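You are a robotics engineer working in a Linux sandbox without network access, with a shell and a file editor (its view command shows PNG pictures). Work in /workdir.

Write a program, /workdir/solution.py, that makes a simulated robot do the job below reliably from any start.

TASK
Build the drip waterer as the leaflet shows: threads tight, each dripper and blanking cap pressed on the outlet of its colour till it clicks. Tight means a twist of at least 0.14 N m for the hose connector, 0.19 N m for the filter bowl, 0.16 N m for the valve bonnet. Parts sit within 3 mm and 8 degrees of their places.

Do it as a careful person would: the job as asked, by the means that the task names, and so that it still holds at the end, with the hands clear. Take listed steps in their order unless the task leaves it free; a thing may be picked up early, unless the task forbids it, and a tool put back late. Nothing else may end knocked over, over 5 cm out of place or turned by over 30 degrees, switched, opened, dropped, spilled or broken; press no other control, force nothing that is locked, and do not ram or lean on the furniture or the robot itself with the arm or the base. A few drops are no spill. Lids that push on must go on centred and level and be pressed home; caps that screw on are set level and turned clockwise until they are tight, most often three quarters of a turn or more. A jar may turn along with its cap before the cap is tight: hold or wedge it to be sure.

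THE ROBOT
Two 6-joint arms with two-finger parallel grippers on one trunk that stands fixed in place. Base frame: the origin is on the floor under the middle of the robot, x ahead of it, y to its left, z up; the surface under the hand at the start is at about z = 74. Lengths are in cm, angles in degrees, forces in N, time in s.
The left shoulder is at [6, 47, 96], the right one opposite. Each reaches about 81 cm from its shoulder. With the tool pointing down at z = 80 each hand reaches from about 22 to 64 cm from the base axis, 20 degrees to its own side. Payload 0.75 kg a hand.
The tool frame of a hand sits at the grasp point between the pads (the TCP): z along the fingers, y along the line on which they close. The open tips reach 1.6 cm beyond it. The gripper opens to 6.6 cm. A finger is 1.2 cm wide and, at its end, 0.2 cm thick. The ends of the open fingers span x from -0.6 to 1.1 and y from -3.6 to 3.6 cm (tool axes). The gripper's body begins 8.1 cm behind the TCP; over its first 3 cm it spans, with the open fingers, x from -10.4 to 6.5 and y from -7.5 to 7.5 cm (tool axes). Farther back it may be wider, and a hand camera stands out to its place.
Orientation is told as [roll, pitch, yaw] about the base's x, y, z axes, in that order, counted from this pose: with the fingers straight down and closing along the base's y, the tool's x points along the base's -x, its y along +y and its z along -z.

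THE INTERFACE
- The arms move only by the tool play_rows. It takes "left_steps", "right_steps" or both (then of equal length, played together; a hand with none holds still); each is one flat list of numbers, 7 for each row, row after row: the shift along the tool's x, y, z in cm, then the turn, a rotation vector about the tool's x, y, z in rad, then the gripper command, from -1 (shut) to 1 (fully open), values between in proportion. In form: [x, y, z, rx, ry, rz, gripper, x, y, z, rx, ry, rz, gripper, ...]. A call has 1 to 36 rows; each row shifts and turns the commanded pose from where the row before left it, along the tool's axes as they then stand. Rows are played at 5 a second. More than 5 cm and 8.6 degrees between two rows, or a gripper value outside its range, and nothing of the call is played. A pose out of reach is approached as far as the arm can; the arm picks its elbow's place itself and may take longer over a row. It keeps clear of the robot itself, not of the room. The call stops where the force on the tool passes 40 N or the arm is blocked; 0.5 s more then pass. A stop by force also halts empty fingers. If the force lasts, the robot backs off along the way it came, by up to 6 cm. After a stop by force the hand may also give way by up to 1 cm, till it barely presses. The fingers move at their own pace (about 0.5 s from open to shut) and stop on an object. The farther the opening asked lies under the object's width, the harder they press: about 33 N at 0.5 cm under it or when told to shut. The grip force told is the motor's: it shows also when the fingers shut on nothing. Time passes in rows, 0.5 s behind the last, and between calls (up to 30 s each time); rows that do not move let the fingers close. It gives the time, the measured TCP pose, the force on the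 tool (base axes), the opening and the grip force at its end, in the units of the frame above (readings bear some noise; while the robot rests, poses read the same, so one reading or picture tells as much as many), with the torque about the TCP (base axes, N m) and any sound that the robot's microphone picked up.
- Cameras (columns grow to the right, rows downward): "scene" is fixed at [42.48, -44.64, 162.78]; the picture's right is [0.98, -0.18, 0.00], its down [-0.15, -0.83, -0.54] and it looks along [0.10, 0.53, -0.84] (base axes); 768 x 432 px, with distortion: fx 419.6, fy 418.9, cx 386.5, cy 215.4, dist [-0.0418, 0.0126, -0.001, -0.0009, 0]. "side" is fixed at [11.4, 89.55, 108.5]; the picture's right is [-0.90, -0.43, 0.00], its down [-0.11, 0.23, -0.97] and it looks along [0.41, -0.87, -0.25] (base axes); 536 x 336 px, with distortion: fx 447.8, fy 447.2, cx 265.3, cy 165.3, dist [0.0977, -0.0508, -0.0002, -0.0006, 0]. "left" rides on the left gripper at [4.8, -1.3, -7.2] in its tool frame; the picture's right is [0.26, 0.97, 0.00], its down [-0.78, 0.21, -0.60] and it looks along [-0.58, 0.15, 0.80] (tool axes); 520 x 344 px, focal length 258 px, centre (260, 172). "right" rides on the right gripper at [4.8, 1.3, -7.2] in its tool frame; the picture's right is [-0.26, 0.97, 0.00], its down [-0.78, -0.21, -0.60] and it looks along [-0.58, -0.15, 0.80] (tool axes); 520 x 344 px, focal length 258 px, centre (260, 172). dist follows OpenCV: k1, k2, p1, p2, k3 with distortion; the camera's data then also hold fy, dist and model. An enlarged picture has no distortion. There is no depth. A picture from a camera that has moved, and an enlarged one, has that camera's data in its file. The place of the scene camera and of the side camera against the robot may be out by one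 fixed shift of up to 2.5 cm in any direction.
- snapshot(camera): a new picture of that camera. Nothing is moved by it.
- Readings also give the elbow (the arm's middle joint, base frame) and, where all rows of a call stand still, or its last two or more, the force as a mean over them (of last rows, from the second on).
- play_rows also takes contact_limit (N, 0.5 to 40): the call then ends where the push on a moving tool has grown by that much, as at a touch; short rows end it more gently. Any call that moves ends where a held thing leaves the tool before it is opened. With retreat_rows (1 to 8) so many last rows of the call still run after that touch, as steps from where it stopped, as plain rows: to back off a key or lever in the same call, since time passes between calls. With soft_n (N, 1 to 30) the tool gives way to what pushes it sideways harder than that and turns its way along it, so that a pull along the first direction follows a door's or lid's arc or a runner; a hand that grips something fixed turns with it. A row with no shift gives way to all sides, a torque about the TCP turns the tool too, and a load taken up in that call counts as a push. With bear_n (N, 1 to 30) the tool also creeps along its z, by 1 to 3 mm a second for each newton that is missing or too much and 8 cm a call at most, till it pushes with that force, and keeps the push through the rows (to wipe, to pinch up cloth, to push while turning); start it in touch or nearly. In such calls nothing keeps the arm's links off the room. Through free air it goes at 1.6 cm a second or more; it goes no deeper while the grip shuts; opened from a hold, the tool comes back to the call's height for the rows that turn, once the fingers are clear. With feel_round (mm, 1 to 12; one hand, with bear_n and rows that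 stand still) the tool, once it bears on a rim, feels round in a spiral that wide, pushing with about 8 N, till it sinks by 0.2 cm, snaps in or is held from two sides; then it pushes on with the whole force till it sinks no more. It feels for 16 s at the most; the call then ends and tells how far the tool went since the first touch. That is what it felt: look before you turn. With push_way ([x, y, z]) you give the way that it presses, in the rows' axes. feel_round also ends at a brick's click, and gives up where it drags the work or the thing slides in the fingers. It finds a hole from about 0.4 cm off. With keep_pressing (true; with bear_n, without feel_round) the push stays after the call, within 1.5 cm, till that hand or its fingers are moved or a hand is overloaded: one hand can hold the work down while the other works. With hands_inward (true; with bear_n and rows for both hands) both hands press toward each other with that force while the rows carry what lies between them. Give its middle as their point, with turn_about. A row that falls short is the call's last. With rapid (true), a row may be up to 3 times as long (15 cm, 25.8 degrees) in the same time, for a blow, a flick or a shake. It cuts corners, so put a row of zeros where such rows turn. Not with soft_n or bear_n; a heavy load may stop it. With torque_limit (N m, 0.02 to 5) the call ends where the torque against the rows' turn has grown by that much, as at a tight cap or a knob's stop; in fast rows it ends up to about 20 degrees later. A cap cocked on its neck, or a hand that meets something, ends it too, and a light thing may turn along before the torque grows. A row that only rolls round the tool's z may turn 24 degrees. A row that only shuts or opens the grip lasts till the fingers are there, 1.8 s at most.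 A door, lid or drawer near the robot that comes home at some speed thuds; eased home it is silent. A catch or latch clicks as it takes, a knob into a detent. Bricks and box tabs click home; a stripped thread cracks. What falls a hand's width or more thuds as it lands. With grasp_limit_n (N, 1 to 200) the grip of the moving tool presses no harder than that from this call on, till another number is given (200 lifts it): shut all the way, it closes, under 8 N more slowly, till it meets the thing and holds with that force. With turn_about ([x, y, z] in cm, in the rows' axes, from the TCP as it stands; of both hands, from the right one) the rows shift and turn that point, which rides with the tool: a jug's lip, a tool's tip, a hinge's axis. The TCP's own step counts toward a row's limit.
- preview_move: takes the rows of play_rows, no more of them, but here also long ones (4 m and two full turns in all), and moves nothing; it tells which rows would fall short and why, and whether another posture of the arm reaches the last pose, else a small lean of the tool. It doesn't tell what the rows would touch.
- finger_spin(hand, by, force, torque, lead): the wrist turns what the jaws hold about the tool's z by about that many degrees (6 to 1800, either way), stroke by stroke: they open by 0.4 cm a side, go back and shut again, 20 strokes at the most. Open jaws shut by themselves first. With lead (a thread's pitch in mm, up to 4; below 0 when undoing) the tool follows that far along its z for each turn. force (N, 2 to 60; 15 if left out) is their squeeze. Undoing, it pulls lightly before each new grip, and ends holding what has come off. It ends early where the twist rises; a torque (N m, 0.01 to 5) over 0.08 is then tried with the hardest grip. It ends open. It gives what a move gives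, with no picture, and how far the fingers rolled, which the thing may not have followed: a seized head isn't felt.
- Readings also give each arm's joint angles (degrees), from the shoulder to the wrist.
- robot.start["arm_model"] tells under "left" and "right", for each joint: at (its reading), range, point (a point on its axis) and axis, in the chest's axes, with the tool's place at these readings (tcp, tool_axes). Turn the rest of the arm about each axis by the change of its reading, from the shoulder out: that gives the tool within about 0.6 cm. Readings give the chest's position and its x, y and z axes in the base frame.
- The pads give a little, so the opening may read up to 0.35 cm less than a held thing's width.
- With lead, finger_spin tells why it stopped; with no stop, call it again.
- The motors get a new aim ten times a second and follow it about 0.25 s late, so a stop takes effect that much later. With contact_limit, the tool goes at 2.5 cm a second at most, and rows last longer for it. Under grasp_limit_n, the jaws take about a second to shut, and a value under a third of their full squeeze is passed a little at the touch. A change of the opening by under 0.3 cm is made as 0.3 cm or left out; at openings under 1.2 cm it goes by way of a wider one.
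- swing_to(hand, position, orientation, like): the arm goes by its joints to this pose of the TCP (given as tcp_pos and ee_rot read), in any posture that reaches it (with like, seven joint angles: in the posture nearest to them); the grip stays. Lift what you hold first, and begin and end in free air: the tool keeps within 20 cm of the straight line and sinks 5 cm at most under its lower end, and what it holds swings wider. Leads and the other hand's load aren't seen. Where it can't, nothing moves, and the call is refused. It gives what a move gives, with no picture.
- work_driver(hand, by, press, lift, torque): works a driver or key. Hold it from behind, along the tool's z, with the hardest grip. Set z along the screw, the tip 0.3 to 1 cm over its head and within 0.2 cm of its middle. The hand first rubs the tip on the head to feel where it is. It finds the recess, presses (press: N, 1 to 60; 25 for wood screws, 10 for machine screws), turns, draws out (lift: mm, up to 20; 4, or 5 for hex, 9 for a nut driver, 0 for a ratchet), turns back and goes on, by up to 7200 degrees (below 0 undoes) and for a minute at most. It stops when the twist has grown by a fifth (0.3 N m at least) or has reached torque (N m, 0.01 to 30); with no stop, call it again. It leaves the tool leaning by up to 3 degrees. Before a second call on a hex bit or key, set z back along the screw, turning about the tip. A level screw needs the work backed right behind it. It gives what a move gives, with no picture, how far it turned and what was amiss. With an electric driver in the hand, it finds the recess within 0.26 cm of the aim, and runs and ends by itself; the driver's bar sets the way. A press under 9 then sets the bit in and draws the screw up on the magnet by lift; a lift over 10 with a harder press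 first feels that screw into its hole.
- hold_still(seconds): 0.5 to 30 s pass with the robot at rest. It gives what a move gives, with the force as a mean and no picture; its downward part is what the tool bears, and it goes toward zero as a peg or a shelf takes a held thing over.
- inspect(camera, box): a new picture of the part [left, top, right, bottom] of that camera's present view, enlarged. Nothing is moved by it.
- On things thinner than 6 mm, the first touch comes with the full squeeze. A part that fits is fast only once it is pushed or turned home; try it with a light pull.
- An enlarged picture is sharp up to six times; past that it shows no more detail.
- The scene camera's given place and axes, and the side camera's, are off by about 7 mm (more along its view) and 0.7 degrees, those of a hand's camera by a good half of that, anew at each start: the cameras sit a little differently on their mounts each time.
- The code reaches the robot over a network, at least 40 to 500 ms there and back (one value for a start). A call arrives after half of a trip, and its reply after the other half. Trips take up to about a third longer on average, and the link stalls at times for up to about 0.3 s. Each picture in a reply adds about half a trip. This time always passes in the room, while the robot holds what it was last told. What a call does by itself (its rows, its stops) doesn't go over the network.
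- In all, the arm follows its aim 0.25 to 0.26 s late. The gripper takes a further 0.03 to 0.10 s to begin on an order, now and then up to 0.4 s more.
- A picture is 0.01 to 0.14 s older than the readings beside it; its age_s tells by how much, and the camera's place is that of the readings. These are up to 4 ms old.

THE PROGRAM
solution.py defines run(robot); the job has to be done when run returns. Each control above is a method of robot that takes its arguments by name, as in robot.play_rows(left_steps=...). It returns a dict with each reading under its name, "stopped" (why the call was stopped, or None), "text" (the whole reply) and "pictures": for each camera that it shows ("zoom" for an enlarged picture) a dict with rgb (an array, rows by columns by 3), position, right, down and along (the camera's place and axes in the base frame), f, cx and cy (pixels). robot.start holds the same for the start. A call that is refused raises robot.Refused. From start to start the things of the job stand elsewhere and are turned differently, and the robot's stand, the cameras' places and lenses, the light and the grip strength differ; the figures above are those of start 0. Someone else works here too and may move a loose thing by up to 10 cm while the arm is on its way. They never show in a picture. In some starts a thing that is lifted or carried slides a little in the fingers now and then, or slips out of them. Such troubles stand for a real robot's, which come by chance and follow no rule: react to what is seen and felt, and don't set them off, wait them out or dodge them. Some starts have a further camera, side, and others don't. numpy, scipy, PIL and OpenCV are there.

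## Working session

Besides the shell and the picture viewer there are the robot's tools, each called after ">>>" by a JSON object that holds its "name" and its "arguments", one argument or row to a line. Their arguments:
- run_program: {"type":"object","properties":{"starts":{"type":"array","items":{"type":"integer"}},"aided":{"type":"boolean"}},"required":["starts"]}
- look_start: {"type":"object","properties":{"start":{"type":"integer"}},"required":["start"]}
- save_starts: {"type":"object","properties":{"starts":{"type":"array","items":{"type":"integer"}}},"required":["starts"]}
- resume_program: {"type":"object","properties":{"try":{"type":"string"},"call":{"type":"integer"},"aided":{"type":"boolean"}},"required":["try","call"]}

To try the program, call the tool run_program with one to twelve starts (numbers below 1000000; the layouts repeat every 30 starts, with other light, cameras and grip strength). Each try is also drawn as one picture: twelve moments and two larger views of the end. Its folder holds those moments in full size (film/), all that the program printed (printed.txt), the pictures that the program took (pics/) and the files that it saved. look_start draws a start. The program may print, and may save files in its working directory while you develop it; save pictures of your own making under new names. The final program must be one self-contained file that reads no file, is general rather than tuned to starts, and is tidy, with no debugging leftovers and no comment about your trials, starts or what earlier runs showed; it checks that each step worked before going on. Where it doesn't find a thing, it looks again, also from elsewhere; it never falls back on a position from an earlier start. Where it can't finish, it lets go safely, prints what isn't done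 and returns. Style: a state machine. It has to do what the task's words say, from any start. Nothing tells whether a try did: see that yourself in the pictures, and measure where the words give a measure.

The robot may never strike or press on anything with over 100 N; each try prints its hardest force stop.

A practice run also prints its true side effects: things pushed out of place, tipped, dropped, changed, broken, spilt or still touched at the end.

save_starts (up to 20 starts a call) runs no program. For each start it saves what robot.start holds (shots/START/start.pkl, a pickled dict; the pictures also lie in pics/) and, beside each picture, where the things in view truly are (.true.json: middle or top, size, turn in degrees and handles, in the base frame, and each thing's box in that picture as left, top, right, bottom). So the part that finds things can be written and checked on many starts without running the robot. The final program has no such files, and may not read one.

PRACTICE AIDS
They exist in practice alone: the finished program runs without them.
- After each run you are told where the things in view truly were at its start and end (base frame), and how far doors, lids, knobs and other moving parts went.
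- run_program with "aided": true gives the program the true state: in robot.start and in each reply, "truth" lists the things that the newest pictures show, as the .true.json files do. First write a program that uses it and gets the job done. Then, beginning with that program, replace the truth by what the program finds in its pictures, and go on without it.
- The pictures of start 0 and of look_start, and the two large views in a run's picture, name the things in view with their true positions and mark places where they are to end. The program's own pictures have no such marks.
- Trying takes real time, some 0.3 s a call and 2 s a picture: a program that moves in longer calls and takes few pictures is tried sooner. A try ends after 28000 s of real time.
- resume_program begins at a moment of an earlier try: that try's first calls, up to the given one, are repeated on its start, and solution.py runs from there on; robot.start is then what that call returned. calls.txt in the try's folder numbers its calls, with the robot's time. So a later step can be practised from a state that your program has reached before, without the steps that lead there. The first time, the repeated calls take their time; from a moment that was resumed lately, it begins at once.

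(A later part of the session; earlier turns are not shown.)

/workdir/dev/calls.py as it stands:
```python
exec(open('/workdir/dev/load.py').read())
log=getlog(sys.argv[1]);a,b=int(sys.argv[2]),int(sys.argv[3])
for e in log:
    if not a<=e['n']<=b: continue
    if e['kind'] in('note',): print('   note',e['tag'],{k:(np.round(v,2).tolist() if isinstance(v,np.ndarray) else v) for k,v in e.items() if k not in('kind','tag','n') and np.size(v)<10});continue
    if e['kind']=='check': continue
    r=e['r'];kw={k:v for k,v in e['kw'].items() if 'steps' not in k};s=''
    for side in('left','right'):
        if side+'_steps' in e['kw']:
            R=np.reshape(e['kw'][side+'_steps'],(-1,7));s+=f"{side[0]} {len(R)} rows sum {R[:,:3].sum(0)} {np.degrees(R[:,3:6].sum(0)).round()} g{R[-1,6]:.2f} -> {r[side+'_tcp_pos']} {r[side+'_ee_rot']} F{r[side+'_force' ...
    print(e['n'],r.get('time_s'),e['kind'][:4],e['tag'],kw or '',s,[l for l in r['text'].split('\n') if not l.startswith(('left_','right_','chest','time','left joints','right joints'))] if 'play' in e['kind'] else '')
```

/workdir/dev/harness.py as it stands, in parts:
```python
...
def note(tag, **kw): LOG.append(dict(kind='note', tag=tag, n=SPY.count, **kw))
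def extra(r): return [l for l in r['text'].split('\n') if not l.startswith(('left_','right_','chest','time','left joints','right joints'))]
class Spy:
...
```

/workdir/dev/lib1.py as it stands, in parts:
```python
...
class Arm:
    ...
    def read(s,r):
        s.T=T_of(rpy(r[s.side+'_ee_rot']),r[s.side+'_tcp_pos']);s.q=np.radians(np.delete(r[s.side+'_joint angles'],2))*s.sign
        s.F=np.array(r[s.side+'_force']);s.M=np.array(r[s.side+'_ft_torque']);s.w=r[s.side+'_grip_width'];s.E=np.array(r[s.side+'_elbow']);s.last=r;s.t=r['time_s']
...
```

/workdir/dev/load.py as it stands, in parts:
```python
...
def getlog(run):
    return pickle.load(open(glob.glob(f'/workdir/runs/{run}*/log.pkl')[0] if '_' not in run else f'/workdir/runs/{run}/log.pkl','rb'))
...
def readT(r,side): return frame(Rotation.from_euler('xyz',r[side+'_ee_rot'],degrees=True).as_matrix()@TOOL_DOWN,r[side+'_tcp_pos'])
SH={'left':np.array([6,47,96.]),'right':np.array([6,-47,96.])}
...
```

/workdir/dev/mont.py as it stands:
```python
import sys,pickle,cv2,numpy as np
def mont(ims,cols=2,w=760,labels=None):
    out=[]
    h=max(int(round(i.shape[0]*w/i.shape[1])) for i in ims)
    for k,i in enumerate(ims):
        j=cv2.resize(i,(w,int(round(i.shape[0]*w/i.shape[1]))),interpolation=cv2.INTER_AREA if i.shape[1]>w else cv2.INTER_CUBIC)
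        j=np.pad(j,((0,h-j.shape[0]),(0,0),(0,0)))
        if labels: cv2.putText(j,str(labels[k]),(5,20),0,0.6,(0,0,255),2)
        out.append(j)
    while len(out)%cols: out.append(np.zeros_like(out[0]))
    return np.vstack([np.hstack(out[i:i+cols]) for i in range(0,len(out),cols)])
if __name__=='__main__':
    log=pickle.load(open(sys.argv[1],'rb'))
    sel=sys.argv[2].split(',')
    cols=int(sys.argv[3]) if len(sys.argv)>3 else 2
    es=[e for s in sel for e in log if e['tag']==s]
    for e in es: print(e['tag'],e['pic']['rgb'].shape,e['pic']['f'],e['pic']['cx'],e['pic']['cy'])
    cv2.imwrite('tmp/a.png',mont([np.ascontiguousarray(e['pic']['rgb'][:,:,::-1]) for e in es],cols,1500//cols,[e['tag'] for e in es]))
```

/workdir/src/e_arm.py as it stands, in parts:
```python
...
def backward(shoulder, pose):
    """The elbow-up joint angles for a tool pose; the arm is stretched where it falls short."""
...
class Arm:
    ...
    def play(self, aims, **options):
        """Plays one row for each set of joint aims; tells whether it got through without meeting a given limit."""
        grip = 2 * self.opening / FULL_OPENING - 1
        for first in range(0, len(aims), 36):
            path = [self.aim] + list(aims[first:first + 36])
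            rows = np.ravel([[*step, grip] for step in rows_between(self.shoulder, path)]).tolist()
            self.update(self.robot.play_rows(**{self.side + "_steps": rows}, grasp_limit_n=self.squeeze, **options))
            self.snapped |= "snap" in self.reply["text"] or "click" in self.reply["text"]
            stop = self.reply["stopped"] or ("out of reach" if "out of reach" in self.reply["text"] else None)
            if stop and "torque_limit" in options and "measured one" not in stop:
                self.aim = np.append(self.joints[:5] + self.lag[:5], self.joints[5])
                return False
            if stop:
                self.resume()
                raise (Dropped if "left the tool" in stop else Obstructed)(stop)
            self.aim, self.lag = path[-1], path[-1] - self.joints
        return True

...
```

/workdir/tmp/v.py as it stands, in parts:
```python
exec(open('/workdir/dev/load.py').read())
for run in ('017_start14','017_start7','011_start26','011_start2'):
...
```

>>> {"name": "run_program", "arguments": {
  "starts": [2,14],
  "aided": true
}}

```text
start 2: the program ran to its end; ended at 834 s after 598 calls; force stops 0; side effects: none; picture: runs/020_start2/film.png
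truly, at the start (base frame, cm): drip manifold middle [51.2, 9.6, 77.5], turned -89.0 degrees; filter screen middle [37.4, 35.7, 76.6], turned -84.0 degrees; valve piston middle [67.4, 31.6, 75.7], turned -56.0 degrees; valve spring middle [54.5, 41.6, 75.0], turned -55.0 degrees; filter bowl middle [52.9, 49.8, 77.1], turned -105.0 degrees; valve bonnet middle [65.1, 51.5, 76.5], turned -92.0 degrees; hose connector middle [46.9, 36.9, 76.1], turned -118.0 degrees; blue dripper middle [59.4, -22.1, 75.5], turned -108.0 degrees; yellow dripper middle [48.2, -13.4, 75.5], turned -118.0 degrees; green dripper middle [47.6, -28.2, 75.5], turned -120.0 degrees; red dripper middle [41.5, -11.4, 75.5], turned -67.0 degrees; blanking cap middle [55.8, -17.4, 74.9], turned -102.0 degrees; blanking cap middle [55.2, -31.1, 74.9], turned -73.0 degrees
truly, at the end (base frame, cm): drip manifold middle [42.8, 9.5, 77.5], turned -83.0 degrees; filter screen middle [41.7, 17.3, 82.4], turned -101.0 degrees; valve piston middle [67.4, 31.6, 75.7], turned -56.0 degrees; valve spring middle [54.5, 41.6, 75.0], turned -55.0 degrees; filter bowl middle [41.7, 17.4, 82.9], turned -131.0 degrees; valve bonnet middle [65.1, 51.5, 76.5], turned -92.0 degrees; hose connector middle [46.9, 36.9, 76.1], turned -118.0 degrees; blue dripper middle [59.4, -22.1, 75.5], turned -108.0 degrees; yellow dripper middle [48.2, -13.4, 75.5], turned -118.0 degrees; green dripper middle [47.6, -28.2, 75.5], turned -120.0 degrees; red dripper middle [41.5, -11.4, 75.5], turned -67.0 degrees; blanking cap middle [55.8, -17.4, 74.9], turned -102.0 degrees; blanking cap middle [55.2, -31.1, 74.9], turned -73.0 degrees
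m172/238 m224/313 m206/271 m216/278 m228/317 m222/285 m203/299 m193/264 m190/235 m148/185 m165/209 m148/183 m142/193 m178/215 m106/139 m170/192 m213/262 m140/168
  84  63 choose > survey 
  96  73 survey > choose 
  96  73 choose > pull 
 123  90 pull > relocate  set1:0.11 m125/143 F0/11
 135 101 relocate > choose M [43.43  9.63] -84.0 lack -0.6 m168/205 m140/183 m183/213
 135 101 choose > approach filter screen -> seat tilt 0 az 0 at [37.46 35.87]
 142 108 approach > take  s0.73
 154 115 take > carry w 2.69 held-plan [0.12 0.   0.17] set3:0.05
 160 118 carry > align 
 168 125 align > insert foot [ 0.06 -0.04  1.68] inhand [-0.02 -0.    0.26] [-0.1 -0.8] F [ 2. -2.  3.] s0.79 m69/81 set3:0.04 s0.75 m68/77
 174 130 insert > check  s0.68 m52/55
 175 132 check > choose seen [ 0.1  -0.02 -0.15] m66/68 s0.64
 175 132 choose > approach filter bowl -> seat tilt 0 az 0 at [52.88 50.06]
 185 140 approach > take  s0.83
 194 145 take > carry w 4.61 held-plan [ 0.01  0.   -0.02] set2:0.03
 200 148 carry > align 
 212 159 align > insert foot [0.09 0.01 4.86] inhand [ 0.06 -0.11 -0.01] [-0.4  0.1] F [ 3. -2.  3.] s0.84 m73/93 set2:0.03 s0.85 m63/80 set3:0.02 s0.83 m67/83
 223 167 insert > screw  s0.84 m49/53
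 300 193 !! screw filter bowl Obstructed stopped in row 15 (left hand): the torque grew by the amount asked; the commanded pose is now the measured one
 302 195 after_bump > relocate  set2:0.03 |0.09 |0.08 |0.07
 313 205 relocate > choose M [43.    9.68] -82.7 lack -0.7 m183/216 m149/184 m185/222
 313 205 choose > survey 
 353 235 survey > choose 
 353 235 choose > survey 
 392 265 survey > choose 
 392 265 choose > survey 
 432 295 survey > choose 
 432 295 choose > survey 
 472 325 survey > choose 
 472 325 choose > survey 
 511 355 survey > choose 
 511 355 choose > survey 
 551 385 survey > choose 
 551 385 choose > survey 
 591 415 survey > choose 
 591 415 choose > survey 
 630 445 survey > choose 
 630 445 choose > survey 
 670 475 survey > choose 
 670 475 choose > survey 
 710 505 survey > choose 
 710 505 choose > survey 
 749 535 survey > choose 
 749 535 choose > survey 
 789 565 survey > choose 
 789 565 choose > survey 
 828 595 survey > choose 
 828 595 choose > survey 
 828 595 !! survey filter bowl GiveUp parts can't be found
Not finished: parts can't be found. Not done: filter bowl, valve piston, valve spring, valve bonnet, hose connector, blue dripper, yellow dripper, green dripper, red dripper, blanking cap, blanking cap.
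 833 598 finish > None

start 14: the program ran to its end; ended at 958 s after 647 calls; force stops 0; side effects: none; picture: runs/020_start14/film.png
truly, at the start (base frame, cm): drip manifold middle [60.2, 9.1, 77.5], turned -88.0 degrees; filter screen middle [45.5, 42.8, 76.6], turned -117.0 degrees; valve piston middle [54.5, 32.9, 75.7], turned -56.0 degrees; valve spring middle [50.9, 43.1, 75.0], turned -72.0 degrees; filter bowl middle [47.5, 51.5, 77.1], turned -76.0 degrees; valve bonnet middle [63.8, 41.8, 76.5], turned -69.0 degrees; hose connector middle [39.8, 32.7, 76.1], turned -129.0 degrees; blue dripper middle [63.4, -21.4, 75.5], turned -118.0 degrees; yellow dripper middle [40.5, -4.6, 75.5], turned -72.0 degrees; green dripper middle [50.2, -17.5, 75.5], turned -88.0 degrees; red dripper middle [52.3, -26.7, 75.5], turned -63.0 degrees; blanking cap middle [45.8, -10.8, 74.9], turned -66.0 degrees; blanking cap middle [52.1, -21.9, 74.9], turned -111.0 degrees
truly, at the end (base frame, cm): drip manifold middle [44.9, 6.1, 77.5], turned -79.0 degrees; filter screen middle [43.4, 13.9, 82.4], turned -152.0 degrees; valve piston middle [54.5, 32.9, 75.7], turned -56.0 degrees; valve spring middle [50.9, 43.1, 75.0], turned -72.0 degrees; filter bowl middle [43.4, 14.0, 82.9], turned -110.0 degrees; valve bonnet middle [63.8, 41.8, 76.5], turned -69.0 degrees; hose connector middle [39.8, 32.7, 76.1], turned -129.0 degrees; blue dripper middle [63.4, -21.4, 75.5], turned -118.0 degrees; yellow dripper middle [34.7, -14.2, 75.5], turned -74.0 degrees; green dripper middle [50.2, -17.5, 75.5], turned -88.0 degrees; red dripper middle [52.3, -26.7, 75.5], turned -63.0 degrees; blanking cap middle [43.0, -22.1, 74.9], turned -73.0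 degrees; blanking cap middle [52.1, -21.9, 74.9], turned -111.0 degrees
sert > screw  s0.81 m48/60
 437 283 !! screw filter bowl Obstructed stopped in row 15 (left hand): the torque grew by the amount asked; the commanded pose is now the measured one
 440 285 after_bump > relocate  set3:0.04 |0.02 |0.06 |0.05
 451 295 relocate > choose M [45.04  5.98] -78.6 lack -0.4 m139/189 m99/126 m175/199
 451 295 choose > survey 
 487 320 !! survey filter bowl Obstructed out of reach
 488 321 after_bump > relocate 
 502 331 relocate > choose M [45.02  5.98] -78.6 lack -0.4 m140/193 m109/135 m174/214
 502 331 choose > survey 
 537 356 !! survey filter bowl Obstructed out of reach
 539 357 after_bump > relocate 
 553 367 relocate > choose M [45.04  5.98] -78.6 lack -0.4 m144/195 m113/140 m176/199
 553 367 choose > survey 
 589 392 !! survey filter bowl Obstructed out of reach
 590 393 after_bump > relocate 
 604 403 relocate > choose M [45.03  5.98] -78.6 lack -0.4 m147/193 m111/135 m179/215
 604 403 choose > survey 
 640 428 !! survey filter bowl Obstructed out of reach
 641 429 after_bump > relocate 
 656 439 relocate > choose M [45.02  5.98] -78.6 lack -0.4 m148/193 m109/134 m175/202
 656 439 choose > survey 
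 692 464 !! survey filter bowl Obstructed out of reach
 693 465 after_bump > relocate 
 707 475 relocate > choose M [45.04  5.97] -78.6 lack -0.4 m143/193 m106/133 m176/215
 707 475 choose > survey 
 743 500 !! survey filter bowl Obstructed out of reach
 744 501 after_bump > relocate 
 759 511 relocate > choose M [45.03  5.97] -78.6 lack -0.4 m144/195 m109/133 m181/223
 759 511 choose > survey 
 795 536 !! survey filter bowl Obstructed out of reach
 796 537 after_bump > relocate 
 810 547 relocate > choose M [45.04  5.99] -78.7 lack -0.4 m149/203 m111/138 m176/206
 810 547 choose > survey 
 847 572 !! survey filter bowl Obstructed out of reach
 848 573 after_bump > relocate 
 862 583 relocate > choose M [45.05  5.97] -78.6 lack -0.3 m148/198 m120/140 m173/201
 862 583 choose > survey 
 898 608 !! survey filter bowl Obstructed out of reach
 899 609 after_bump > relocate 
 914 619 relocate > choose M [45.03  5.98] -78.6 lack -0.4 m149/199 m103/132 m178/215
 914 619 choose > survey 
 950 644 !! survey filter bowl Obstructed out of reach
 950 644 !! after_bump filter bowl GiveUp the arm keeps being stopped
Not finished: the arm keeps being stopped. Not done: filter bowl, valve piston, valve spring, valve bonnet, hose connector, blue dripper, yellow dripper, green dripper, red dripper, blanking cap, blanking cap.
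 958 647 finish > None
```

```bash
cd /workdir; head -c 4200 runs/020_start14/printed.txt | tail -n +2; python3 dev/calls.py 020_start2 160 195 | cut -c1-330
```

```text
  90  66 choose > survey 
 103  76 survey > choose 
 103  76 choose > approach blanking cap -> [ 43. -22.] tilt 0 az 0 at [ 45.85 -10.86]
 112  83 approach > take  s0.82
 128  93 take > set_down w 1.80 held-plan [-0.07 -0.    0.22] set6:0.08
 145 105 set_down > choose  s0.87 s0.79 set1:0.10
 145 105 choose > approach yellow dripper -> [ 35. -14.] tilt 0 az 0 at [40.56 -4.65]
 156 113 approach > take  s0.78
 166 119 take > set_down w 2.31 held-plan [-0.   -0.    0.11] set3:0.08
 186 132 set_down > choose  s0.85 s0.89 set3:0.09
 186 132 choose > pull 
 225 155 pull > relocate  set3:0.08 m82/102 F1/12
 238 166 relocate > choose M [45.24  5.9 ] -79.3 lack -0.2 m143/190 m120/145 m172/201
 238 166 choose > approach filter screen -> seat tilt 0 az 0 at [45.5  42.76]
 247 174 approach > take  s0.74
 257 180 take > carry w 2.70 held-plan [ 0.12 -0.    0.1 ] set2:0.04
 264 183 carry > align 
 285 201 align > insert foot [-0.07 -0.08  1.58] inhand [0.06 0.18 0.22] [-0.1 -0.7] F [0. 0. 3.] s0.71 m52/63 set1:0.03 s0.71 m54/70 set1:0.05 s0.70 m57/74 set2:0.01 s0.71 m58/79 set4:0.05 s0.71 m59/79
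 292 206 insert > check  s0.59 m59/110
 293 208 check > choose seen [-0.02 -0.02 -0.11] m60/118 s0.66
 293 208 choose > approach filter bowl -> seat tilt 0 az 0 at [47.5  51.46]
 303 216 approach > take  s0.82
 313 222 take > carry w 4.62 held-plan [ 0.23 -0.    0.18] set2:0.09
 320 225 carry > align 
 350 248 align > insert foot [ 0.05 -0.06  4.65] inhand [0.21 0.07 0.2 ] [-0.5 -0.3] F [-1.  2.  2.] s0.82 m57/64 set1:0.04 s0.83 m53/60 set4:0.07 s0.83 m52/60 set5:0.03 s0.84 m51/60 set3:0.06 s0.84 m49/57
 362 256 insert > screw  s0.81 m48/60
 437 283 !! screw filter bowl Obstructed stopped in row 15 (left hand): the torque grew by the amount asked; the commanded pose is now the measured one
 440 285 after_bump > relocate  set3:0.04 |0.02 |0.06 |0.05
 451 295 relocate > choose M [45.04  5.98] -78.6 lack -0.4 m139/189 m99/126 m175/199
 451 295 choose > survey 
 487 320 !! survey filter bowl Obstructed out of reach
 488 321 after_bump > relocate 
 502 331 relocate > choose M [45.02  5.98] -78.6 lack -0.4 m140/193 m109/135 m174/214
 502 331 choose > survey 
 537 356 !! survey filter bowl Obstructed out of reach
 539 357 after_bump > relocate 
 553 367 relocate > choose M [45.04  5.98] -78.6 lack -0.4 m144/195 m113/140 m176/199
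 553 367 choose > survey 
 589 392 !! survey filter bowl Obstructed out of reach
 590 393 after_bump > relocate 
 604 403 relocate > choose M [45.03  5.98] -78.6 lack -0.4 m147/193 m111/135 m179/215
 604 403 choose > survey 
 640 428 !! survey filter bowl Obstructed out of reach
 641 429 after_bump > relocate 
 656 439 relocate > choose M [45.02  5.98] -78.6 lack -0.4 m148/193 m109/134 m175/202
 656 439 choose > survey 
 692 464 !! survey filter bowl Obstructed out of reach
 693 465 after_bump > relocate 
 707 475 relocate > choose M [45.04  5.97] -78.6 lack -0.4 m143/193 m106/133 m176/215
 707 475 choose > survey 
 743 500 !! survey filter bowl Obstructed out of reach
 744 501 after_bump > relocate 
 759 511 relocate > choose M [45.03  5.97] -78.6 lack -0.4 m144/195 m109/133 m181/223
 759 511 choose > survey 
 795 536 !! survey filter bowl Obstructed out of reach
 796 537 after_bump > relocate 
 810 547 relocate > choose M [45.04  5.99] -78.7 lack -0.4 m149/203 m111/138 m176/206
 810 547 choose > survey 
 847 572 !! survey filter bowl Obstructed out of reach
 848 573 after_bump > relocate 
 862 583 relocate > choose M [45.05  5.97] -78.6 lack -0.3 m148/198 m120/140 m173/201
 862 583 choose > survey 
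 898 608 !! survey filter bowl Obstructed out of reach
 899 609 after_bump > relocate 
 914 619 relocate > choose M [45.03  5.98] -78.6 lack -0.4 m149/199 m103/132 m178/215
 914 619 choose > survey 
 950 644 !! survey filter bowl Obstructed out of reach
 950 644 !! after_bump filter bowl GiveUp the arm keeps being stopped
Not finished: the arm keeps being stopped. Not done: filter bowl, valve piston, valve 160 217.7 play insert filter bowl {'grasp_limit_n': 25} l 21 rows sum [-0.18  0.16  5.02] [-0. -0. -0.] g-1.00 -> [42.42, 18.0, 85.87] [-1.4, 2.4, -36.2] F[1.2, 1.7, 15.2] M[0.27, 0.3, 0.02] w4.59 gf22.6 []
161 218.4 play insert filter bowl {'grasp_limit_n': 25} l 1 rows sum [-0.01  0.01  0.2 ] [-0. -0. -0.] g-1.00 -> [42.43, 17.99, 85.86] [-1.4, 2.4, -36.2] F[0.5, -0.1, 17.8] M[0.34, 0.31, -0.02] w4.59 gf22.3 []
162 219.2 play insert filter bowl {'grasp_limit_n': 25} l 1 rows sum [-0.01  0.01  0.2 ] [-0. -0. -0.] g-1.00 -> [42.44, 17.99, 85.86] [-1.4, 2.3, -36.2] F[-0.8, 2.2, 20.3] M[0.36, 0.31, 0.0] w4.59 gf22.0 []
163 220.0 play insert filter bowl {'grasp_limit_n': 25} l 1 rows sum [-0.    0.01  0.2 ] [-0. -0. -0.] g-1.00 -> [42.44, 18.0, 85.86] [-1.4, 2.0, -36.2] F[-0.6, 2.5, 21.1] M[0.35, 0.28, 0.0] w4.59 gf22.3 []
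164 220.7 play insert filter bowl {'grasp_limit_n': 25} l 1 rows sum [0. 0. 0.] [0. 0. 0.] g-1.00 -> [42.44, 18.0, 85.86] [-1.4, 2.0, -36.2] F[-0.4, 1.8, 22.0] M[0.39, 0.26, 0.01] w4.59 gf22.3 []
165 None snap insert filter bowl {'camera': 'left'}  Traceback (most recent call last):
    return a.size
           ^^^^^^
AttributeError: 'list' object has no attribute 'size'

During handling of the above exception, another exception occurred:

Traceback (most recent call last):
  File "/workdir/dev/calls.py", line 5, in <module>
    if e['kind'] in('note',): print('   note',e['tag'],{k:(np.round(v,2).tolist() if isinstance(v,np.ndarray) else v) for k,v in e.items() if k not in('kind','tag','n') and np.size(v)<10});continue
                                                                                                                                                                             ~~~~~~~^^^
ValueError: setting an array element with a sequence. The requested array has an inhomogeneous shape after 2 dimensions. The detected shape was (1, 2) + inhomogeneous part.
```

```bash
cd /workdir; cat > dev/calls.py <<'E'
exec(open('/workdir/dev/load.py').read())
log=getlog(sys.argv[1]);a,b=int(sys.argv[2]),int(sys.argv[3])
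for e in log:
    if not a<=e['n']<=b or e['kind'] in('note','check'): continue
    r=e['r'];kw={k[:4]:v for k,v in e['kw'].items() if 'steps' not in k};s=''
    for side in('left','right'):
        if side+'_steps' in e['kw']:
            R=np.reshape(e['kw'][side+'_steps'],(-1,7));s+=f"{len(R)}r {R[:,:3].sum(0)} {np.degrees(R[:,3:6].sum(0)).round()} > {r[side+'_tcp_pos']} {r[side+'_ee_rot']} F{np.round(r[side+'_force']).astype(int).tolist()} M{r[side+'_ft_torque'][2]} w{r[side+'_grip_width']} g{r[side+'_gripper_force']:.0f}"
    x=[l[:150] for l in r['text'].split('\n') if not l.startswith(('left_','right_','chest','time','left joints','right joints'))] if 'snap' not in e['kind'] and 'insp' not in e['kind'] else ''
    print(e['n'],'%.0f'%r.get('time_s',0),e['kind'][:4] if e['kind']!='play_rows' else '',e['tag'][:6],*[f'{k}={v}' for k,v in kw.items() if k!='gras'],s.replace(', ',' '),x or '')
E
python3 dev/calls.py 020_start2 166 195; python3 - <<'E'
exec(open('/workdir/dev/load.py').read())
log=getlog('020_start2')
for e in log:
    if e['kind'] in('snapshot',) and 120<e['n']<210:
        for t in e['r'].get('truth') or []:
            if t['name'] in('filter bowl','filter screen','drip manifold'): print(e['n'],t['name'],t['centre'],t['foot_top_z'],t['yaw'],t['tilt'])
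E
```

```text
166 222  insert 2r [0. 0. 0.] [0. 0. 0.] > [42.4 17.97 84.86] [-1.4 2.3 -36.2] F[2 -2 4] M-0.04 w5.49 g0 
167 223  insert 1r [0. 0. 0.] [ 0. -0. -0.] > [42.37 17.98 84.83] [-1.4 2.3 -36.2] F[3 -1 4] M-0.02 w5.49 g0 
168 225  screw  5r [ 0.14 -0.11 -3.58] [0. 0. 0.] > [41.8 18.36 86.33] [-1.4 5.3 -36.3] F[-2 1 -6] M-0.06 w5.49 g0 
169 231  screw  30r [ 0.01 -0.45 -4.45] [   2.    0. -159.] > [42.42 17.76 90.89] [2.5 -1.2 122.3] F[0 -1 -4] M-0.01 w5.8 g0 
170 233  screw  6r [-0.44  0.08  3.68] [-1. -2. -0.] > [42.54 17.83 89.38] [2.3 -1.1 122.9] F[3 -2 4] M-0.02 w5.8 g0 
171 235  screw  6r [-0.14  0.16  0.18] [-0. -0.  0.] > [42.42 17.85 89.04] [2.4 -1.2 122.7] F[2 -1 3] M-0.01 w5.8 g0 
172 237  screw  8r [ 0.06 -0.15  3.23] [ 0. -0. -0.] > [42.37 17.82 85.89] [2.5 -1.5 122.9] F[3 -1 4] M-0.02 w5.8 g0 
173 238  screw  1r [ 0.   -0.01  0.19] [ 0. -0. -0.] > [42.39 17.79 85.74] [2.4 -1.4 122.9] F[2 -1 3] M-0.05 w5.8 g0 
174 240  screw  2r [0. 0. 0.] [0. 0. 0.] > [42.48 17.88 85.69] [2.3 -1.3 122.9] F[6 -3 12] M-0.05 w4.66 g33 
175 249  screw  torq=0.17 36r [-0.    0.    0.24] [ -0.  -0. 288.] > [42.51 17.96 85.44] [-0.7 -2.4 -164.7] F[4 -1 7] M0.01 w4.66 g33 
176 250  screw  torq=0.17 4r [ 0.   -0.    0.03] [ 0.  0. 32.] > [42.51 17.92 85.42] [0.8 -2.4 163.7] F[3 -1 8] M0.09 w4.66 g33 
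177 251  screw  2r [0. 0. 0.] [0. 0. 0.] > [42.39 17.86 85.21] [1.0 -2.7 163.3] F[1 -1 3] M-0.03 w5.36 g0 
178 255  screw  16r [-0.  0.  0.] [   0.   -0. -320.] > [42.26 17.8 85.08] [2.7 -1.4 122.2] F[1 -1 3] M0.01 w5.36 g0 
179 256  screw  2r [-0.01  0.02 -0.46] [-0.  0.  0.] > [42.13 17.91 85.06] [2.8 -1.9 122.6] F[-1 2 -1] M-0.04 w5.36 g0 
180 257  screw  2r [0. 0. 0.] [0. 0. 0.] > [42.26 18.07 85.04] [2.6 -2.0 122.8] F[4 -1 1] M-0.07 w4.61 g33 
181 270  screw  torq=0.17 36r [-0.    0.    0.24] [ -0.  -0. 288.] > [42.13 17.92 84.84] [-1.3 -3.1 -164.1] F[2 -1 6] M0.09 w4.61 g33 
182 271  screw  torq=0.17 4r [0.   0.   0.03] [ 0.  0. 32.] > [42.13 17.99 84.83] [0.4 -3.3 163.5] F[3 -1 6] M0.08 w4.61 g32 
183 272  screw  2r [0. 0. 0.] [0. 0. 0.] > [42.12 17.93 84.8] [0.6 -3.3 163.0] F[0 0 1] M0.03 w5.4 g0 
184 276  screw  16r [-0. -0.  0.] [  -0.    0. -320.] > [42.12 17.82 84.74] [2.7 -1.8 122.5] F[2 -3 1] M0.03 w5.4 g0 
185 277  screw  2r [-0.02  0.03 -0.54] [-0.  0.  0.] > [42.0 17.9 84.73] [2.8 -2.2 122.8] F[2 -1 -2] M-0.01 w5.4 g0 
186 278  screw  2r [0. 0. 0.] [0. 0. 0.] > [42.11 18.05 84.72] [2.7 -2.3 122.9] F[2 0 0] M-0.02 w4.72 g34 
187 287  screw  torq=0.17 36r [-0.    0.    0.23] [ -0.  -0. 281.] > [41.87 17.94 84.6] [-2.0 -3.3 -157.5] F[0 -2 2] M0.09 w4.72 g34 
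188 289  screw  torq=0.17 5r [0.   0.   0.03] [ 0.  0. 39.] > [41.84 18.01 84.59] [0.3 -3.9 163.0] F[-2 2 1] M0.07 w4.72 g33 
189 290  screw  2r [0. 0. 0.] [0. 0. 0.] > [41.84 17.97 84.61] [0.5 -3.9 162.8] F[-6 4 0] M-0.03 w5.42 g0 
190 294  screw  17r [-0.  0. -0.] [   0.   -0. -320.] > [41.98 17.89 84.6] [2.9 -2.3 122.1] F[2 0 1] M0.02 w5.42 g0 
191 295  screw  1r [-0.02  0.02 -0.42] [-0.  0.  0.] > [41.85 17.96 84.62] [3.0 -2.7 122.4] F[-1 2 -3] M0.02 w5.42 g0 
192 296  screw  2r [0. 0. 0.] [0. 0. 0.] > [41.89 18.07 84.63] [2.9 -2.8 122.4] F[0 -1 0] M-0.01 w4.65 g33 
193 300  screw  torq=0.17 36r [-0.    0.    0.24] [ -0.  -0. 288.] > [41.95 17.99 84.58] [1.2 3.6 10.0] F[2 0 1] M-0.29 w4.61 g31 ['stopped in row 15 (left hand): the torque grew by the amount asked; the commanded pose is now the measured one']
194 301  after_ 2r [0. 0. 0.] [0. 0. 0.] > [41.86 18.03 84.59] [1.4 3.8 11.1] F[-1 0 0] M-0.02 w5.21 g0 
195 303  after_ 5r [  0.43  -0.11 -10.35] [ 2. -1.  0.] > [41.76 18.03 93.56] [0.9 3.5 11.0] F[-2 1 -5] M-0.04 w5.21 g0 
125 drip manifold [43.2, 9.4, 77.5] [74.0, 81.0] -84.0 0
125 filter screen [42.2, 17.3, 84.2] [81.5, 86.8] -103.0 1
125 filter bowl [52.9, 49.8, 77.1] [74.0, 80.2] -105.0 0
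128 drip manifold [43.2, 9.4, 77.5] [74.0, 81.0] -84.0 0
128 filter screen [42.3, 17.3, 82.4] [79.8, 85.0] -103.0 1
128 filter bowl [52.9, 49.8, 77.1] [74.0, 80.2] -105.0 0
132 drip manifold [43.2, 9.4, 77.5] [74.0, 81.0] -84.0 0
132 filter screen [42.3, 17.3, 82.4] [79.8, 85.0] -103.0 0
132 filter bowl [52.9, 49.8, 77.1] [74.0, 80.2] -105.0 0
137 drip manifold [43.2, 9.4, 77.5] [74.0, 81.0] -84.0 0
137 filter screen [42.3, 17.3, 82.4] [79.8, 85.0] -103.0 0
137 filter bowl [52.9, 49.8, 77.1] [74.0, 80.2] -105.0 0
140 drip manifold [43.2, 9.4, 77.5] [74.0, 81.0] -84.0 0
140 filter screen [42.3, 17.3, 82.4] [79.8, 85.0] -103.0 0
140 filter bowl [52.9, 49.8, 77.1] [74.0, 80.2] -105.0 0
150 drip manifold [43.2, 9.4, 77.5] [74.0, 81.0] -84.0 0
150 filter screen [42.3, 17.3, 82.4] [79.8, 85.0] -103.0 0
150 filter bowl [42.2, 17.2, 89.5] [86.4, 92.7] -147.0 1
154 drip manifold [43.2, 9.4, 77.5] [74.0, 81.0] -84.0 0
154 filter screen [42.3, 17.3, 82.4] [79.8, 85.0] -103.0 0
154 filter bowl [42.4, 17.3, 88.5] [85.4, 91.6] -147.0 0
159 drip manifold [43.2, 9.4, 77.5] [74.0, 81.0] -84.0 0
159 filter screen [42.3, 17.3, 82.4] [79.8, 85.0] -103.0 0
159 filter bowl [42.4, 17.3, 88.7] [85.5, 91.8] -146.0 1
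165 drip manifold [43.2, 9.4, 77.5] [74.0, 81.0] -84.0 0
165 filter screen [42.3, 17.3, 82.4] [79.8, 85.0] -103.0 0
165 filter bowl [42.3, 17.4, 83.8] [80.7, 86.9] -143.0 0
198 drip manifold [42.8, 9.5, 77.5] [74.0, 81.0] -83.0 0
198 filter screen [41.7, 17.3, 82.4] [79.8, 85.0] -101.0 0
198 filter bowl [41.7, 17.4, 82.9] [79.8, 86.0] -131.0 0
201 drip manifold [42.8, 9.5, 77.5] [74.0, 81.0] -83.0 0
201 filter screen [41.7, 17.3, 82.4] [79.8, 85.0] -101.0 0
201 filter bowl [41.7, 17.4, 82.9] [79.8, 86.0] -131.0 0
205 drip manifold [42.8, 9.5, 77.5] [74.0, 81.0] -83.0 0
205 filter screen [41.7, 17.3, 82.4] [79.8, 85.0] -101.0 0
205 filter bowl [41.7, 17.4, 82.9] [79.8, 86.0] -131.0 0
208 drip manifold [42.8, 9.5, 77.5] [74.0, 81.0] -83.0 0
208 filter screen [41.7, 17.3, 82.4] [79.8, 85.0] -101.0 0
208 filter bowl [41.7, 17.4, 82.9] [79.8, 86.0] -131.0 0
```

```bash
cd /workdir; python3 - <<'E'
exec(open('/workdir/dev/load.py').read())
import os
for d in sorted(glob.glob('runs/*/log.pkl')):
    try: log=pickle.load(open(d,'rb'))
    except Exception as x: continue
    for e in log:
        if isinstance(e,dict) and isinstance(e.get('r'),dict) and e['r'].get('stopped'):
            r=e['r'];print(d[5:17],e.get('n'),e['kind'][:4],{k:v for k,v in e['kw'].items() if 'steps' not in k},r['stopped'][:150],r.get('left_ft_torque'))
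E
python3 dev/calls.py 020_start14 276 285;  python3 dev/calls.py 020_start14 316 321
```

```text
276 416  screw  2r [0. 0. 0.] [0. 0. 0.] > [43.53 13.75 84.77] [-1.6 -1.2 116.6] F[2 -2 0] M0.05 w4.71 g33 
277 425  screw  torq=0.17 36r [-0.   -0.    0.24] [  0.   0. 288.] > [43.26 13.58 84.57] [-1.7 1.0 -170.6] F[4 -6 6] M0.13 w4.71 g33 
278 426  screw  torq=0.17 4r [-0.    0.    0.03] [-0. -0. 32.] > [43.28 13.7 84.56] [-2.1 -0.1 157.5] F[-4 2 2] M0.05 w4.71 g33 
279 427  screw  2r [0. 0. 0.] [0. 0. 0.] > [43.31 13.71 84.56] [-2.1 -0.1 157.1] F[-3 4 0] M0.03 w5.4 g0 
280 431  screw  16r [0. 0. 0.] [  -0.    0. -320.] > [43.47 13.63 84.58] [-1.7 -1.1 116.2] F[-3 2 1] M0.02 w5.4 g0 
281 432  screw  1r [-0.01 -0.01 -0.33] [ 0. -0. -0.] > [43.47 13.62 84.67] [-1.7 -1.1 116.5] F[-6 5 -1] M-0.04 w5.4 g0 
282 433  screw  2r [0. 0. 0.] [0. 0. 0.] > [43.44 13.59 84.68] [-1.6 -1.1 116.6] F[0 0 0] M0.02 w4.68 g33 
283 437  screw  torq=0.17 36r [-0.   -0.    0.24] [  0.   0. 288.] > [43.38 13.63 84.61] [1.7 -0.9 4.9] F[1 0 2] M-0.33 w4.65 g32 ['stopped in row 15 (left hand): the torque grew by the amount asked; the commanded pose is now the measured one']
284 438  after_ 2r [0. 0. 0.] [0. 0. 0.] > [43.38 13.62 84.61] [1.7 -1.0 6.3] F[2 -1 0] M0.04 w5.25 g0 
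285 440  after_ 5r [ -0.54  -0.02 -10.51] [ 2. -2. -0.] > [43.46 13.63 93.51] [1.0 -1.7 6.7] F[0 -1 -5] M0.02 w5.25 g0 
316 479  survey 11r [-15.96   4.86   1.53] [-1. -4. -1.] > [54.28 20.0 98.74] [3.6 -4.3 -48.8] F[-14 9 -4] M0.02 w6.57 g0 
317 480  survey 1r [0. 0. 0.] [0. 0. 0.] > [54.31 19.97 98.72] [3.6 -4.2 -48.8] F[-14 8 -5] M0.0 w6.57 g0 
318 0 snap survey came=left  
319 486  survey 29r [16.58 21.35 -7.74] [ -8. -23. -98.] > [43.74 34.71 92.59] [-36.7 -44.4 37.7] F[7 -2 -3] M0.07 w6.57 g0 
320 487  survey 3r [3.3  1.97 2.87] [0. 1. 1.] > [43.69 34.7 92.58] [-36.7 -44.3 37.7] F[7 -3 -4] M0.05 w6.57 g0 ['left hand out of reach, approached as far as the arm can: row 1 (row 1: joint 6 at its end (1 is at the shoulder); short by 2.3 cm and 2.0 degrees)']
321 488  after_ 2r [0. 0. 0.] [0. 0. 0.] > [43.65 34.7 92.59] [-36.7 -44.3 37.7] F[8 -2 -4] M0.05 w6.57 g0 Traceback (most recent call last):
  File "<stdin>", line 8, in <module>
KeyError: 'kw'
```

```bash
cd /workdir; python3 - <<'E'
exec(open('/workdir/dev/load.py').read())
import os
for d in sorted(glob.glob('runs/*/log.pkl')):
    try: log=pickle.load(open(d,'rb'))
    except Exception as x: continue
    for e in log:
        if isinstance(e,dict) and isinstance(e.get('r'),dict) and 'kw' in e and (e['r'].get('stopped') or 'spin' in e['kind'] or 'crack' in e['r'].get('text','')) and 'reach' not in str(e['r'].get('stopped')):
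            r=e['r'];print(d[5:17],e.get('n'),e['kind'][:4],{k:v for k,v in e['kw'].items() if 'steps' not in k},str(r['stopped'])[:150],r.get('left_ft_torque'))
E
ls runs; for d in runs/00[5-9]* runs/01[0-6]*; do echo $d $(grep -il "torque\|twist\|spin" $d/printed.txt $d/calls.txt); done
```

```text
013_start26/ 179 fing {'hand': 'left', 'by': 360, 'lead': 2.5, 'torque': 0.25} None [-0.03, 0.1, 0.0]
013_start26/ 181 fing {'hand': 'left', 'by': 360, 'lead': 2.5, 'torque': 0.25} None [0.01, -0.13, -0.03]
013_start26/ 183 fing {'hand': 'left', 'by': 360, 'lead': 2.5, 'torque': 0.25} the grip shut on nothing [-0.07, 0.1, 0.02]
013_start26/ 185 fing {'hand': 'left', 'by': 360, 'lead': 2.5, 'torque': 0.25} the jaws are shut, and hold nothing [-0.16, 0.13, -0.09]
013_start26/ 187 fing {'hand': 'left', 'by': 360, 'lead': 2.5, 'torque': 0.25} the twist at the wrist rose to the torque asked for [0.14, 0.15, -0.06]
013_start26/ 235 fing {'hand': 'left', 'by': 360, 'lead': 2.5, 'torque': 0.25} the arm has no room for the strokes [-0.21, -0.16, 0.07]
013_start26/ 237 fing {'hand': 'left', 'by': 360, 'lead': 2.5, 'torque': 0.25} None [0.16, 0.11, 0.02]
013_start26/ 239 fing {'hand': 'left', 'by': 360, 'lead': 2.5, 'torque': 0.25} None [0.28, 0.06, -0.14]
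013_start26/ 241 fing {'hand': 'left', 'by': 360, 'lead': 2.5, 'torque': 0.25} the arm has no room for the strokes [-0.22, 0.33, 0.0]
013_start26/ 243 fing {'hand': 'left', 'by': 360, 'lead': 2.5, 'torque': 0.25} the arm has no room for the strokes [-0.26, -0.1, 0.0]
013_start26/ 273 fing {'hand': 'left', 'by': 360, 'lead': 2.5, 'torque': 0.25} the force on the tool changed by as much as was asked; the commanded pose is now the measured one [-0.03, -0.23, -0.01]
013_start26/ 275 fing {'hand': 'left', 'by': 360, 'lead': 2.5, 'torque': 0.25} the arm has no room for the strokes [0.09, 0.12, -0.02]
013_start26/ 277 fing {'hand': 'left', 'by': 360, 'lead': 2.5, 'torque': 0.25} None [-0.1, -0.17, 0.01]
013_start26/ 279 fing {'hand': 'left', 'by': 360, 'lead': 2.5, 'torque': 0.25} the force on the tool changed by as much as was asked; the commanded pose is now the measured one [-0.07, -0.18, 0.02]
013_start26/ 281 fing {'hand': 'left', 'by': 360, 'lead': 2.5, 'torque': 0.25} None [-0.09, -0.16, 0.06]
014_start26/ 208 play {'grasp_limit_n': 8} stopped in row 5 (left hand): the held thing left the tool; the commanded pose is now the measured one [-0.04, -0.08, 0.05]
015_start26/ 259 play {'grasp_limit_n': 200} stopped in row 1 (left hand): the force on the tool passed its limit at 40 N (the readings are from after the stop); the commanded pose is now the mea [-0.23, -0.25, -0.04]
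016_start26/ 95 play {'grasp_limit_n': 200} stopped in row 3 (right hand): the force on the tool passed its limit at 40 N (the readings are from after the stop); the commanded pose is now the me [0.0, 0.0, 0.0]
017_start14/ 41 play {'grasp_limit_n': 200} stopped in row 4 (left hand): the held thing left the tool; the commanded pose is now the measured one [-0.1, -0.2, -0.02]
017_start7/l 43 play {'grasp_limit_n': 200} stopped in row 4 (left hand): the held thing left the tool; the commanded pose is now the measured one [-0.15, -0.15, 0.05]
020_start14/ 283 play {'grasp_limit_n': 200, 'torque_limit': 0.17} stopped in row 15 (left hand): the torque grew by the amount asked; the commanded pose is now the measured one [-0.28, 0.22, -0.33]
020_start2/l 193 play {'grasp_limit_n': 200, 'torque_limit': 0.17} stopped in row 15 (left hand): the torque grew by the amount asked; the commanded pose is now the measured one [-0.1, 0.34, -0.29]
003_start10
004_start10
005_start1
005_start10
005_start14
005_start2
006_start16
006_start2
006_start25
006_start28
007_start0
008_start0
009_start2
010_start2
010_start26
011_start2
011_start26
012_start26
013_start26
014_start26
015_start26
016_start26
017_start14
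017_start7
018_start14
019_start14
020_start14
020_start2
runs/005_start1
runs/005_start10
runs/005_start14
runs/005_start2
runs/006_start16
runs/006_start2
runs/006_start25
runs/006_start28
runs/007_start0
runs/008_start0
runs/009_start2
runs/010_start2
runs/010_start26
runs/011_start2
runs/011_start26
runs/012_start26
runs/013_start26 runs/013_start26/printed.txt runs/013_start26/calls.txt
runs/014_start26
runs/015_start26
runs/016_start26
```

```bash
cd /workdir; python3 - <<'E'
exec(open('/workdir/dev/load.py').read())
for run in ('014_start26','015_start26'):
    log=getlog(run)
    for e in log:
        if isinstance(e,dict) and isinstance(e.get('r'),dict) and 'kw' in e and 'left_steps' in e['kw']:
            R=np.reshape(e['kw']['left_steps'],(-1,7));r=e['r']
            if abs(R[:,5].sum())>0.01 and abs(R[:,:3]).sum()<1.5 and r['left_gripper_force']>5: print(run[:3],e['n'],len(R),np.degrees(R[:,5].sum()).round(1),r['left_tcp_pos'],r['left_ee_rot'],r['left_ft_torque'][2],r['left_force'],r['left_grip_width'],r['left_gripper_force'])
E
```

```text
014 174 7 60.0 [48.87, 22.69, 86.13] [-1.0, -1.7, -87.0] 0.08 [-6.1, 1.2, 12.4] 4.62 21.9
014 180 5 80.0 [48.92, 23.17, 85.68] [0.5, 1.8, 52.9] 0.03 [-5.6, 4.0, -0.7] 4.76 7.6
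014 181 5 80.0 [48.91, 22.91, 85.74] [-2.0, 0.6, -27.8] 0.06 [-1.2, 0.1, -0.1] 4.65 8.8
014 182 5 80.0 [48.78, 22.85, 85.74] [-1.3, -1.9, -107.4] 0.12 [-2.6, 1.2, 0.2] 4.65 8.7
014 183 5 80.0 [48.71, 22.93, 85.7] [1.4, -1.8, 172.7] 0.01 [-1.7, 0.3, 0.3] 4.65 8.4
014 189 5 80.0 [48.87, 23.08, 85.82] [0.8, 2.0, 52.6] 0.07 [0.2, -0.9, -0.7] 4.79 6.3
014 190 5 80.0 [48.86, 22.93, 85.85] [-2.1, 1.0, -27.3] 0.0 [0.6, -1.8, -0.7] 4.79 5.6
014 191 5 80.0 [48.77, 22.87, 85.84] [-1.5, -1.8, -107.2] 0.09 [6.5, -5.0, 4.2] 4.79 6.4
014 192 5 80.0 [48.74, 22.94, 85.8] [1.3, -2.0, 172.5] 0.03 [-4.7, 0.6, 0.2] 4.79 5.8
014 198 5 80.0 [48.72, 22.84, 85.87] [0.9, 2.4, 52.2] 0.06 [-3.8, 0.9, 3.2] 4.72 8.0
014 199 5 80.0 [48.71, 23.0, 85.85] [-1.8, 1.6, -27.2] 0.07 [-2.6, 0.8, 0.6] 4.72 7.8
014 200 5 80.0 [48.88, 23.08, 85.85] [-1.6, -1.6, -107.2] 0.1 [-1.8, 1.3, -0.6] 4.69 8.3
014 201 5 80.0 [48.92, 22.93, 85.83] [1.6, -1.7, 172.7] 0.04 [-1.2, -1.5, 0.0] 4.69 7.7
015 208 1 3.0 [48.95, 22.79, 85.81] [1.9, 0.0, 129.6] 0.1 [0.0, -1.6, 2.6] 4.62 32.1
015 209 1 3.0 [48.94, 22.78, 85.81] [1.9, 0.1, 126.8] 0.09 [-6.0, 1.2, -0.4] 4.62 31.8
015 210 1 3.0 [48.93, 22.77, 85.8] [1.8, 0.1, 123.9] 0.11 [-6.0, 2.0, 0.4] 4.62 32.8
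015 211 1 3.0 [48.92, 22.77, 85.8] [1.9, 0.2, 120.3] 0.04 [-9.0, 3.7, -0.1] 4.62 32.7
015 212 1 3.0 [48.92, 22.76, 85.8] [1.8, 0.2, 117.6] 0.14 [-4.9, 1.2, 0.1] 4.62 32.5
015 213 1 3.0 [48.91, 22.75, 85.79] [1.9, 0.4, 114.4] 0.06 [0.1, -0.9, 1.4] 4.62 32.2
015 215 1 3.0 [48.88, 22.78, 85.78] [1.8, 0.4, 111.6] 0.1 [-8.4, 3.3, -0.5] 4.62 32.2
015 216 1 3.0 [48.88, 22.78, 85.77] [1.8, 0.6, 108.5] 0.03 [5.5, -4.6, 7.3] 4.62 32.5
015 217 1 3.0 [48.87, 22.77, 85.76] [1.8, 0.7, 105.5] 0.03 [5.8, -4.8, 7.6] 4.62 31.9
015 218 1 3.0 [48.86, 22.77, 85.77] [1.8, 0.8, 102.6] 0.07 [-5.8, 0.7, 0.7] 4.62 32.7
015 219 1 3.0 [48.85, 22.77, 85.76] [1.7, 0.9, 99.6] 0.06 [5.6, -4.0, 6.6] 4.62 32.4
015 220 1 3.0 [48.83, 22.76, 85.77] [1.7, 0.9, 96.7] 0.1 [-9.4, 2.5, 0.0] 4.62 32.6
015 222 1 3.0 [48.83, 22.76, 85.76] [1.6, 1.0, 93.4] 0.06 [0.2, -1.5, 2.8] 4.62 32.9
015 223 1 3.0 [48.82, 22.72, 85.73] [1.6, 1.1, 90.5] 0.05 [0.7, -1.7, 3.7] 4.62 32.1
015 224 1 3.0 [48.81, 22.72, 85.73] [1.5, 1.2, 87.5] 0.07 [-1.7, -1.0, 4.0] 4.62 32.2
015 225 1 3.0 [48.8, 22.72, 85.72] [1.5, 1.2, 84.7] 0.1 [-2.1, -0.8, 2.7] 4.62 32.6
015 226 1 3.0 [48.79, 22.72, 85.72] [1.5, 1.3, 81.8] 0.17 [0.0, -1.5, 3.7] 4.62 32.1
015 227 1 3.0 [48.78, 22.72, 85.71] [1.4, 1.4, 78.7] 0.19 [4.6, -3.9, 7.6] 4.62 32.1
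015 229 1 3.0 [48.77, 22.72, 85.71] [1.3, 1.5, 76.2] 0.18 [5.4, -5.0, 7.4] 4.62 33.0
015 230 1 3.0 [48.77, 22.75, 85.71] [1.2, 1.6, 73.4] 0.27 [-0.4, -1.4, 3.7] 4.62 32.5
015 231 1 3.0 [48.76, 22.75, 85.71] [1.1, 1.7, 70.2] 0.3 [-2.8, -0.2, 3.6] 4.62 32.8
015 232 1 3.0 [48.75, 22.76, 85.71] [1.1, 1.8, 67.3] 0.36 [-1.7, -0.1, 0.6] 4.62 32.4
015 233 1 3.0 [48.74, 22.76, 85.71] [1.0, 1.9, 64.6] 0.42 [-3.4, 0.2, 2.5] 4.62 33.0
015 234 1 3.0 [48.73, 22.77, 85.7] [1.0, 2.0, 61.8] 0.4 [-0.8, -1.5, 2.9] 4.62 32.3
015 236 1 3.0 [48.73, 22.77, 85.7] [0.9, 2.1, 59.4] 0.52 [-1.0, -1.0, 3.5] 4.62 32.2
015 237 1 3.0 [48.7, 22.71, 85.72] [0.8, 2.5, 57.6] 0.85 [-5.6, -0.2, 2.1] 4.65 33.2
015 238 1 3.0 [48.64, 22.62, 85.72] [0.7, 2.6, 54.8] 0.84 [-10.1, 1.3, -0.4] 4.65 33.1
015 239 1 3.0 [48.51, 22.53, 85.71] [0.7, 2.8, 50.3] 0.49 [-11.1, 1.4, 2.4] 4.58 31.1
015 240 1 3.0 [48.41, 22.47, 85.71] [0.7, 2.9, 47.1] 0.59 [-13.7, 2.5, 5.7] 4.55 29.4
015 241 1 3.0 [48.34, 22.43, 85.73] [0.7, 2.9, 44.6] 0.63 [-12.4, 1.8, 1.5] 4.48 27.7
015 243 1 3.0 [48.34, 22.41, 85.72] [0.6, 2.9, 42.6] 0.77 [-3.6, -3.2, 5.5] 4.48 27.9
015 244 1 3.0 [48.32, 22.39, 85.72] [0.4, 3.0, 39.3] 0.83 [-5.3, -2.3, 6.9] 4.48 26.8
015 245 1 3.0 [48.25, 22.39, 85.68] [0.4, 3.0, 35.3] 0.6 [-6.4, -1.2, 7.7] 4.38 31.4
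015 246 1 3.0 [48.2, 22.42, 85.68] [0.3, 3.1, 31.4] 0.41 [-12.7, 1.7, 4.9] 4.27 27.0
015 247 1 3.0 [48.17, 22.45, 85.69] [0.3, 3.1, 28.7] 0.53 [-10.6, 0.0, 6.0] 4.2 31.9
015 248 1 3.0 [48.07, 22.51, 85.7] [0.4, 3.3, 24.9] 0.39 [-18.0, 5.4, 5.5] 4.09 28.4
015 250 1 3.0 [48.14, 22.54, 85.7] [0.3, 3.1, 23.0] 0.58 [-9.1, 0.9, 8.9] 4.06 26.8
015 251 1 3.0 [48.22, 22.6, 85.68] [-0.1, 3.1, 19.4] 0.36 [-9.8, 2.2, 6.9] 3.95 29.4
015 252 1 3.0 [48.18, 22.65, 85.68] [-0.1, 3.2, 16.5] 0.27 [-15.3, 5.1, 7.8] 3.88 27.6
015 253 1 3.0 [48.2, 22.75, 85.71] [-0.1, 3.3, 14.0] 0.55 [-16.4, 5.2, 2.8] 3.78 32.1
015 254 1 3.0 [48.32, 22.89, 85.69] [-0.1, 3.0, 10.4] 0.39 [-14.7, 5.2, 7.2] 3.64 26.6
015 255 1 3.0 [48.35, 22.98, 85.69] [-0.2, 3.0, 7.9] 0.48 [-16.5, 7.1, 6.9] 3.5 28.9
015 257 1 3.0 [48.37, 23.09, 85.7] [-0.2, 3.0, 5.2] 0.54 [-13.5, 6.1, 4.6] 3.39 31.6
015 258 1 3.0 [48.39, 23.15, 85.73] [-0.3, 3.1, 2.7] 0.62 [-17.8, 9.7, 4.0] 3.29 28.6
015 259 1 3.0 [48.53, 23.34, 85.79] [-0.4, 2.8, -0.9] -0.04 [-0.6, 0.8, 5.7] 3.04 32.6
```

```bash
cd /workdir; python3 - <<'E'
exec(open('/workdir/dev/load.py').read())
log=getlog('020_start14')
for e in log:
    if e['kind']=='play_rows' and 316<=e['n']<=321:
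        r=e['r'];print(e['n'],r['left_joint angles'],np.degrees(backward(SH['left'],readT(r,'left'))))
s=pickle.load(open('shots/0/start.pkl','rb'))
print(s['arm_model']['left']['range'])
E
```

```text
316 [30.0, 39.5, 0.0, 44.2, -2.0, 91.1, -18.9] [-29.94  39.48  44.3    2.02  90.99  18.85]
317 [30.0, 39.7, 0.0, 44.0, -2.0, 91.2, -18.9] [-29.97  39.72  43.89   2.05  91.25  18.84]
319 [24.3, -4.5, 0.0, 142.5, -133.5, 17.2, 175.0] [ -24.21   -4.43  142.55  134.09   17.29 -175.59]
320 [24.3, -4.5, 0.0, 142.6, -133.5, 17.2, 175.0] [ -24.23   -4.5   142.6   133.97   17.21 -175.55]
321 [24.3, -4.6, 0.0, 142.6, -133.5, 17.2, 175.0] [ -24.27   -4.58  142.67  133.84   17.22 -175.45]
[[-175.0, 175.0], [-104.0, 70.0], [0.0, 0.0], [2.0, 178.0], [-175.0, 175.0], [-105.0, 126.0], [-175.0, 175.0]]
```

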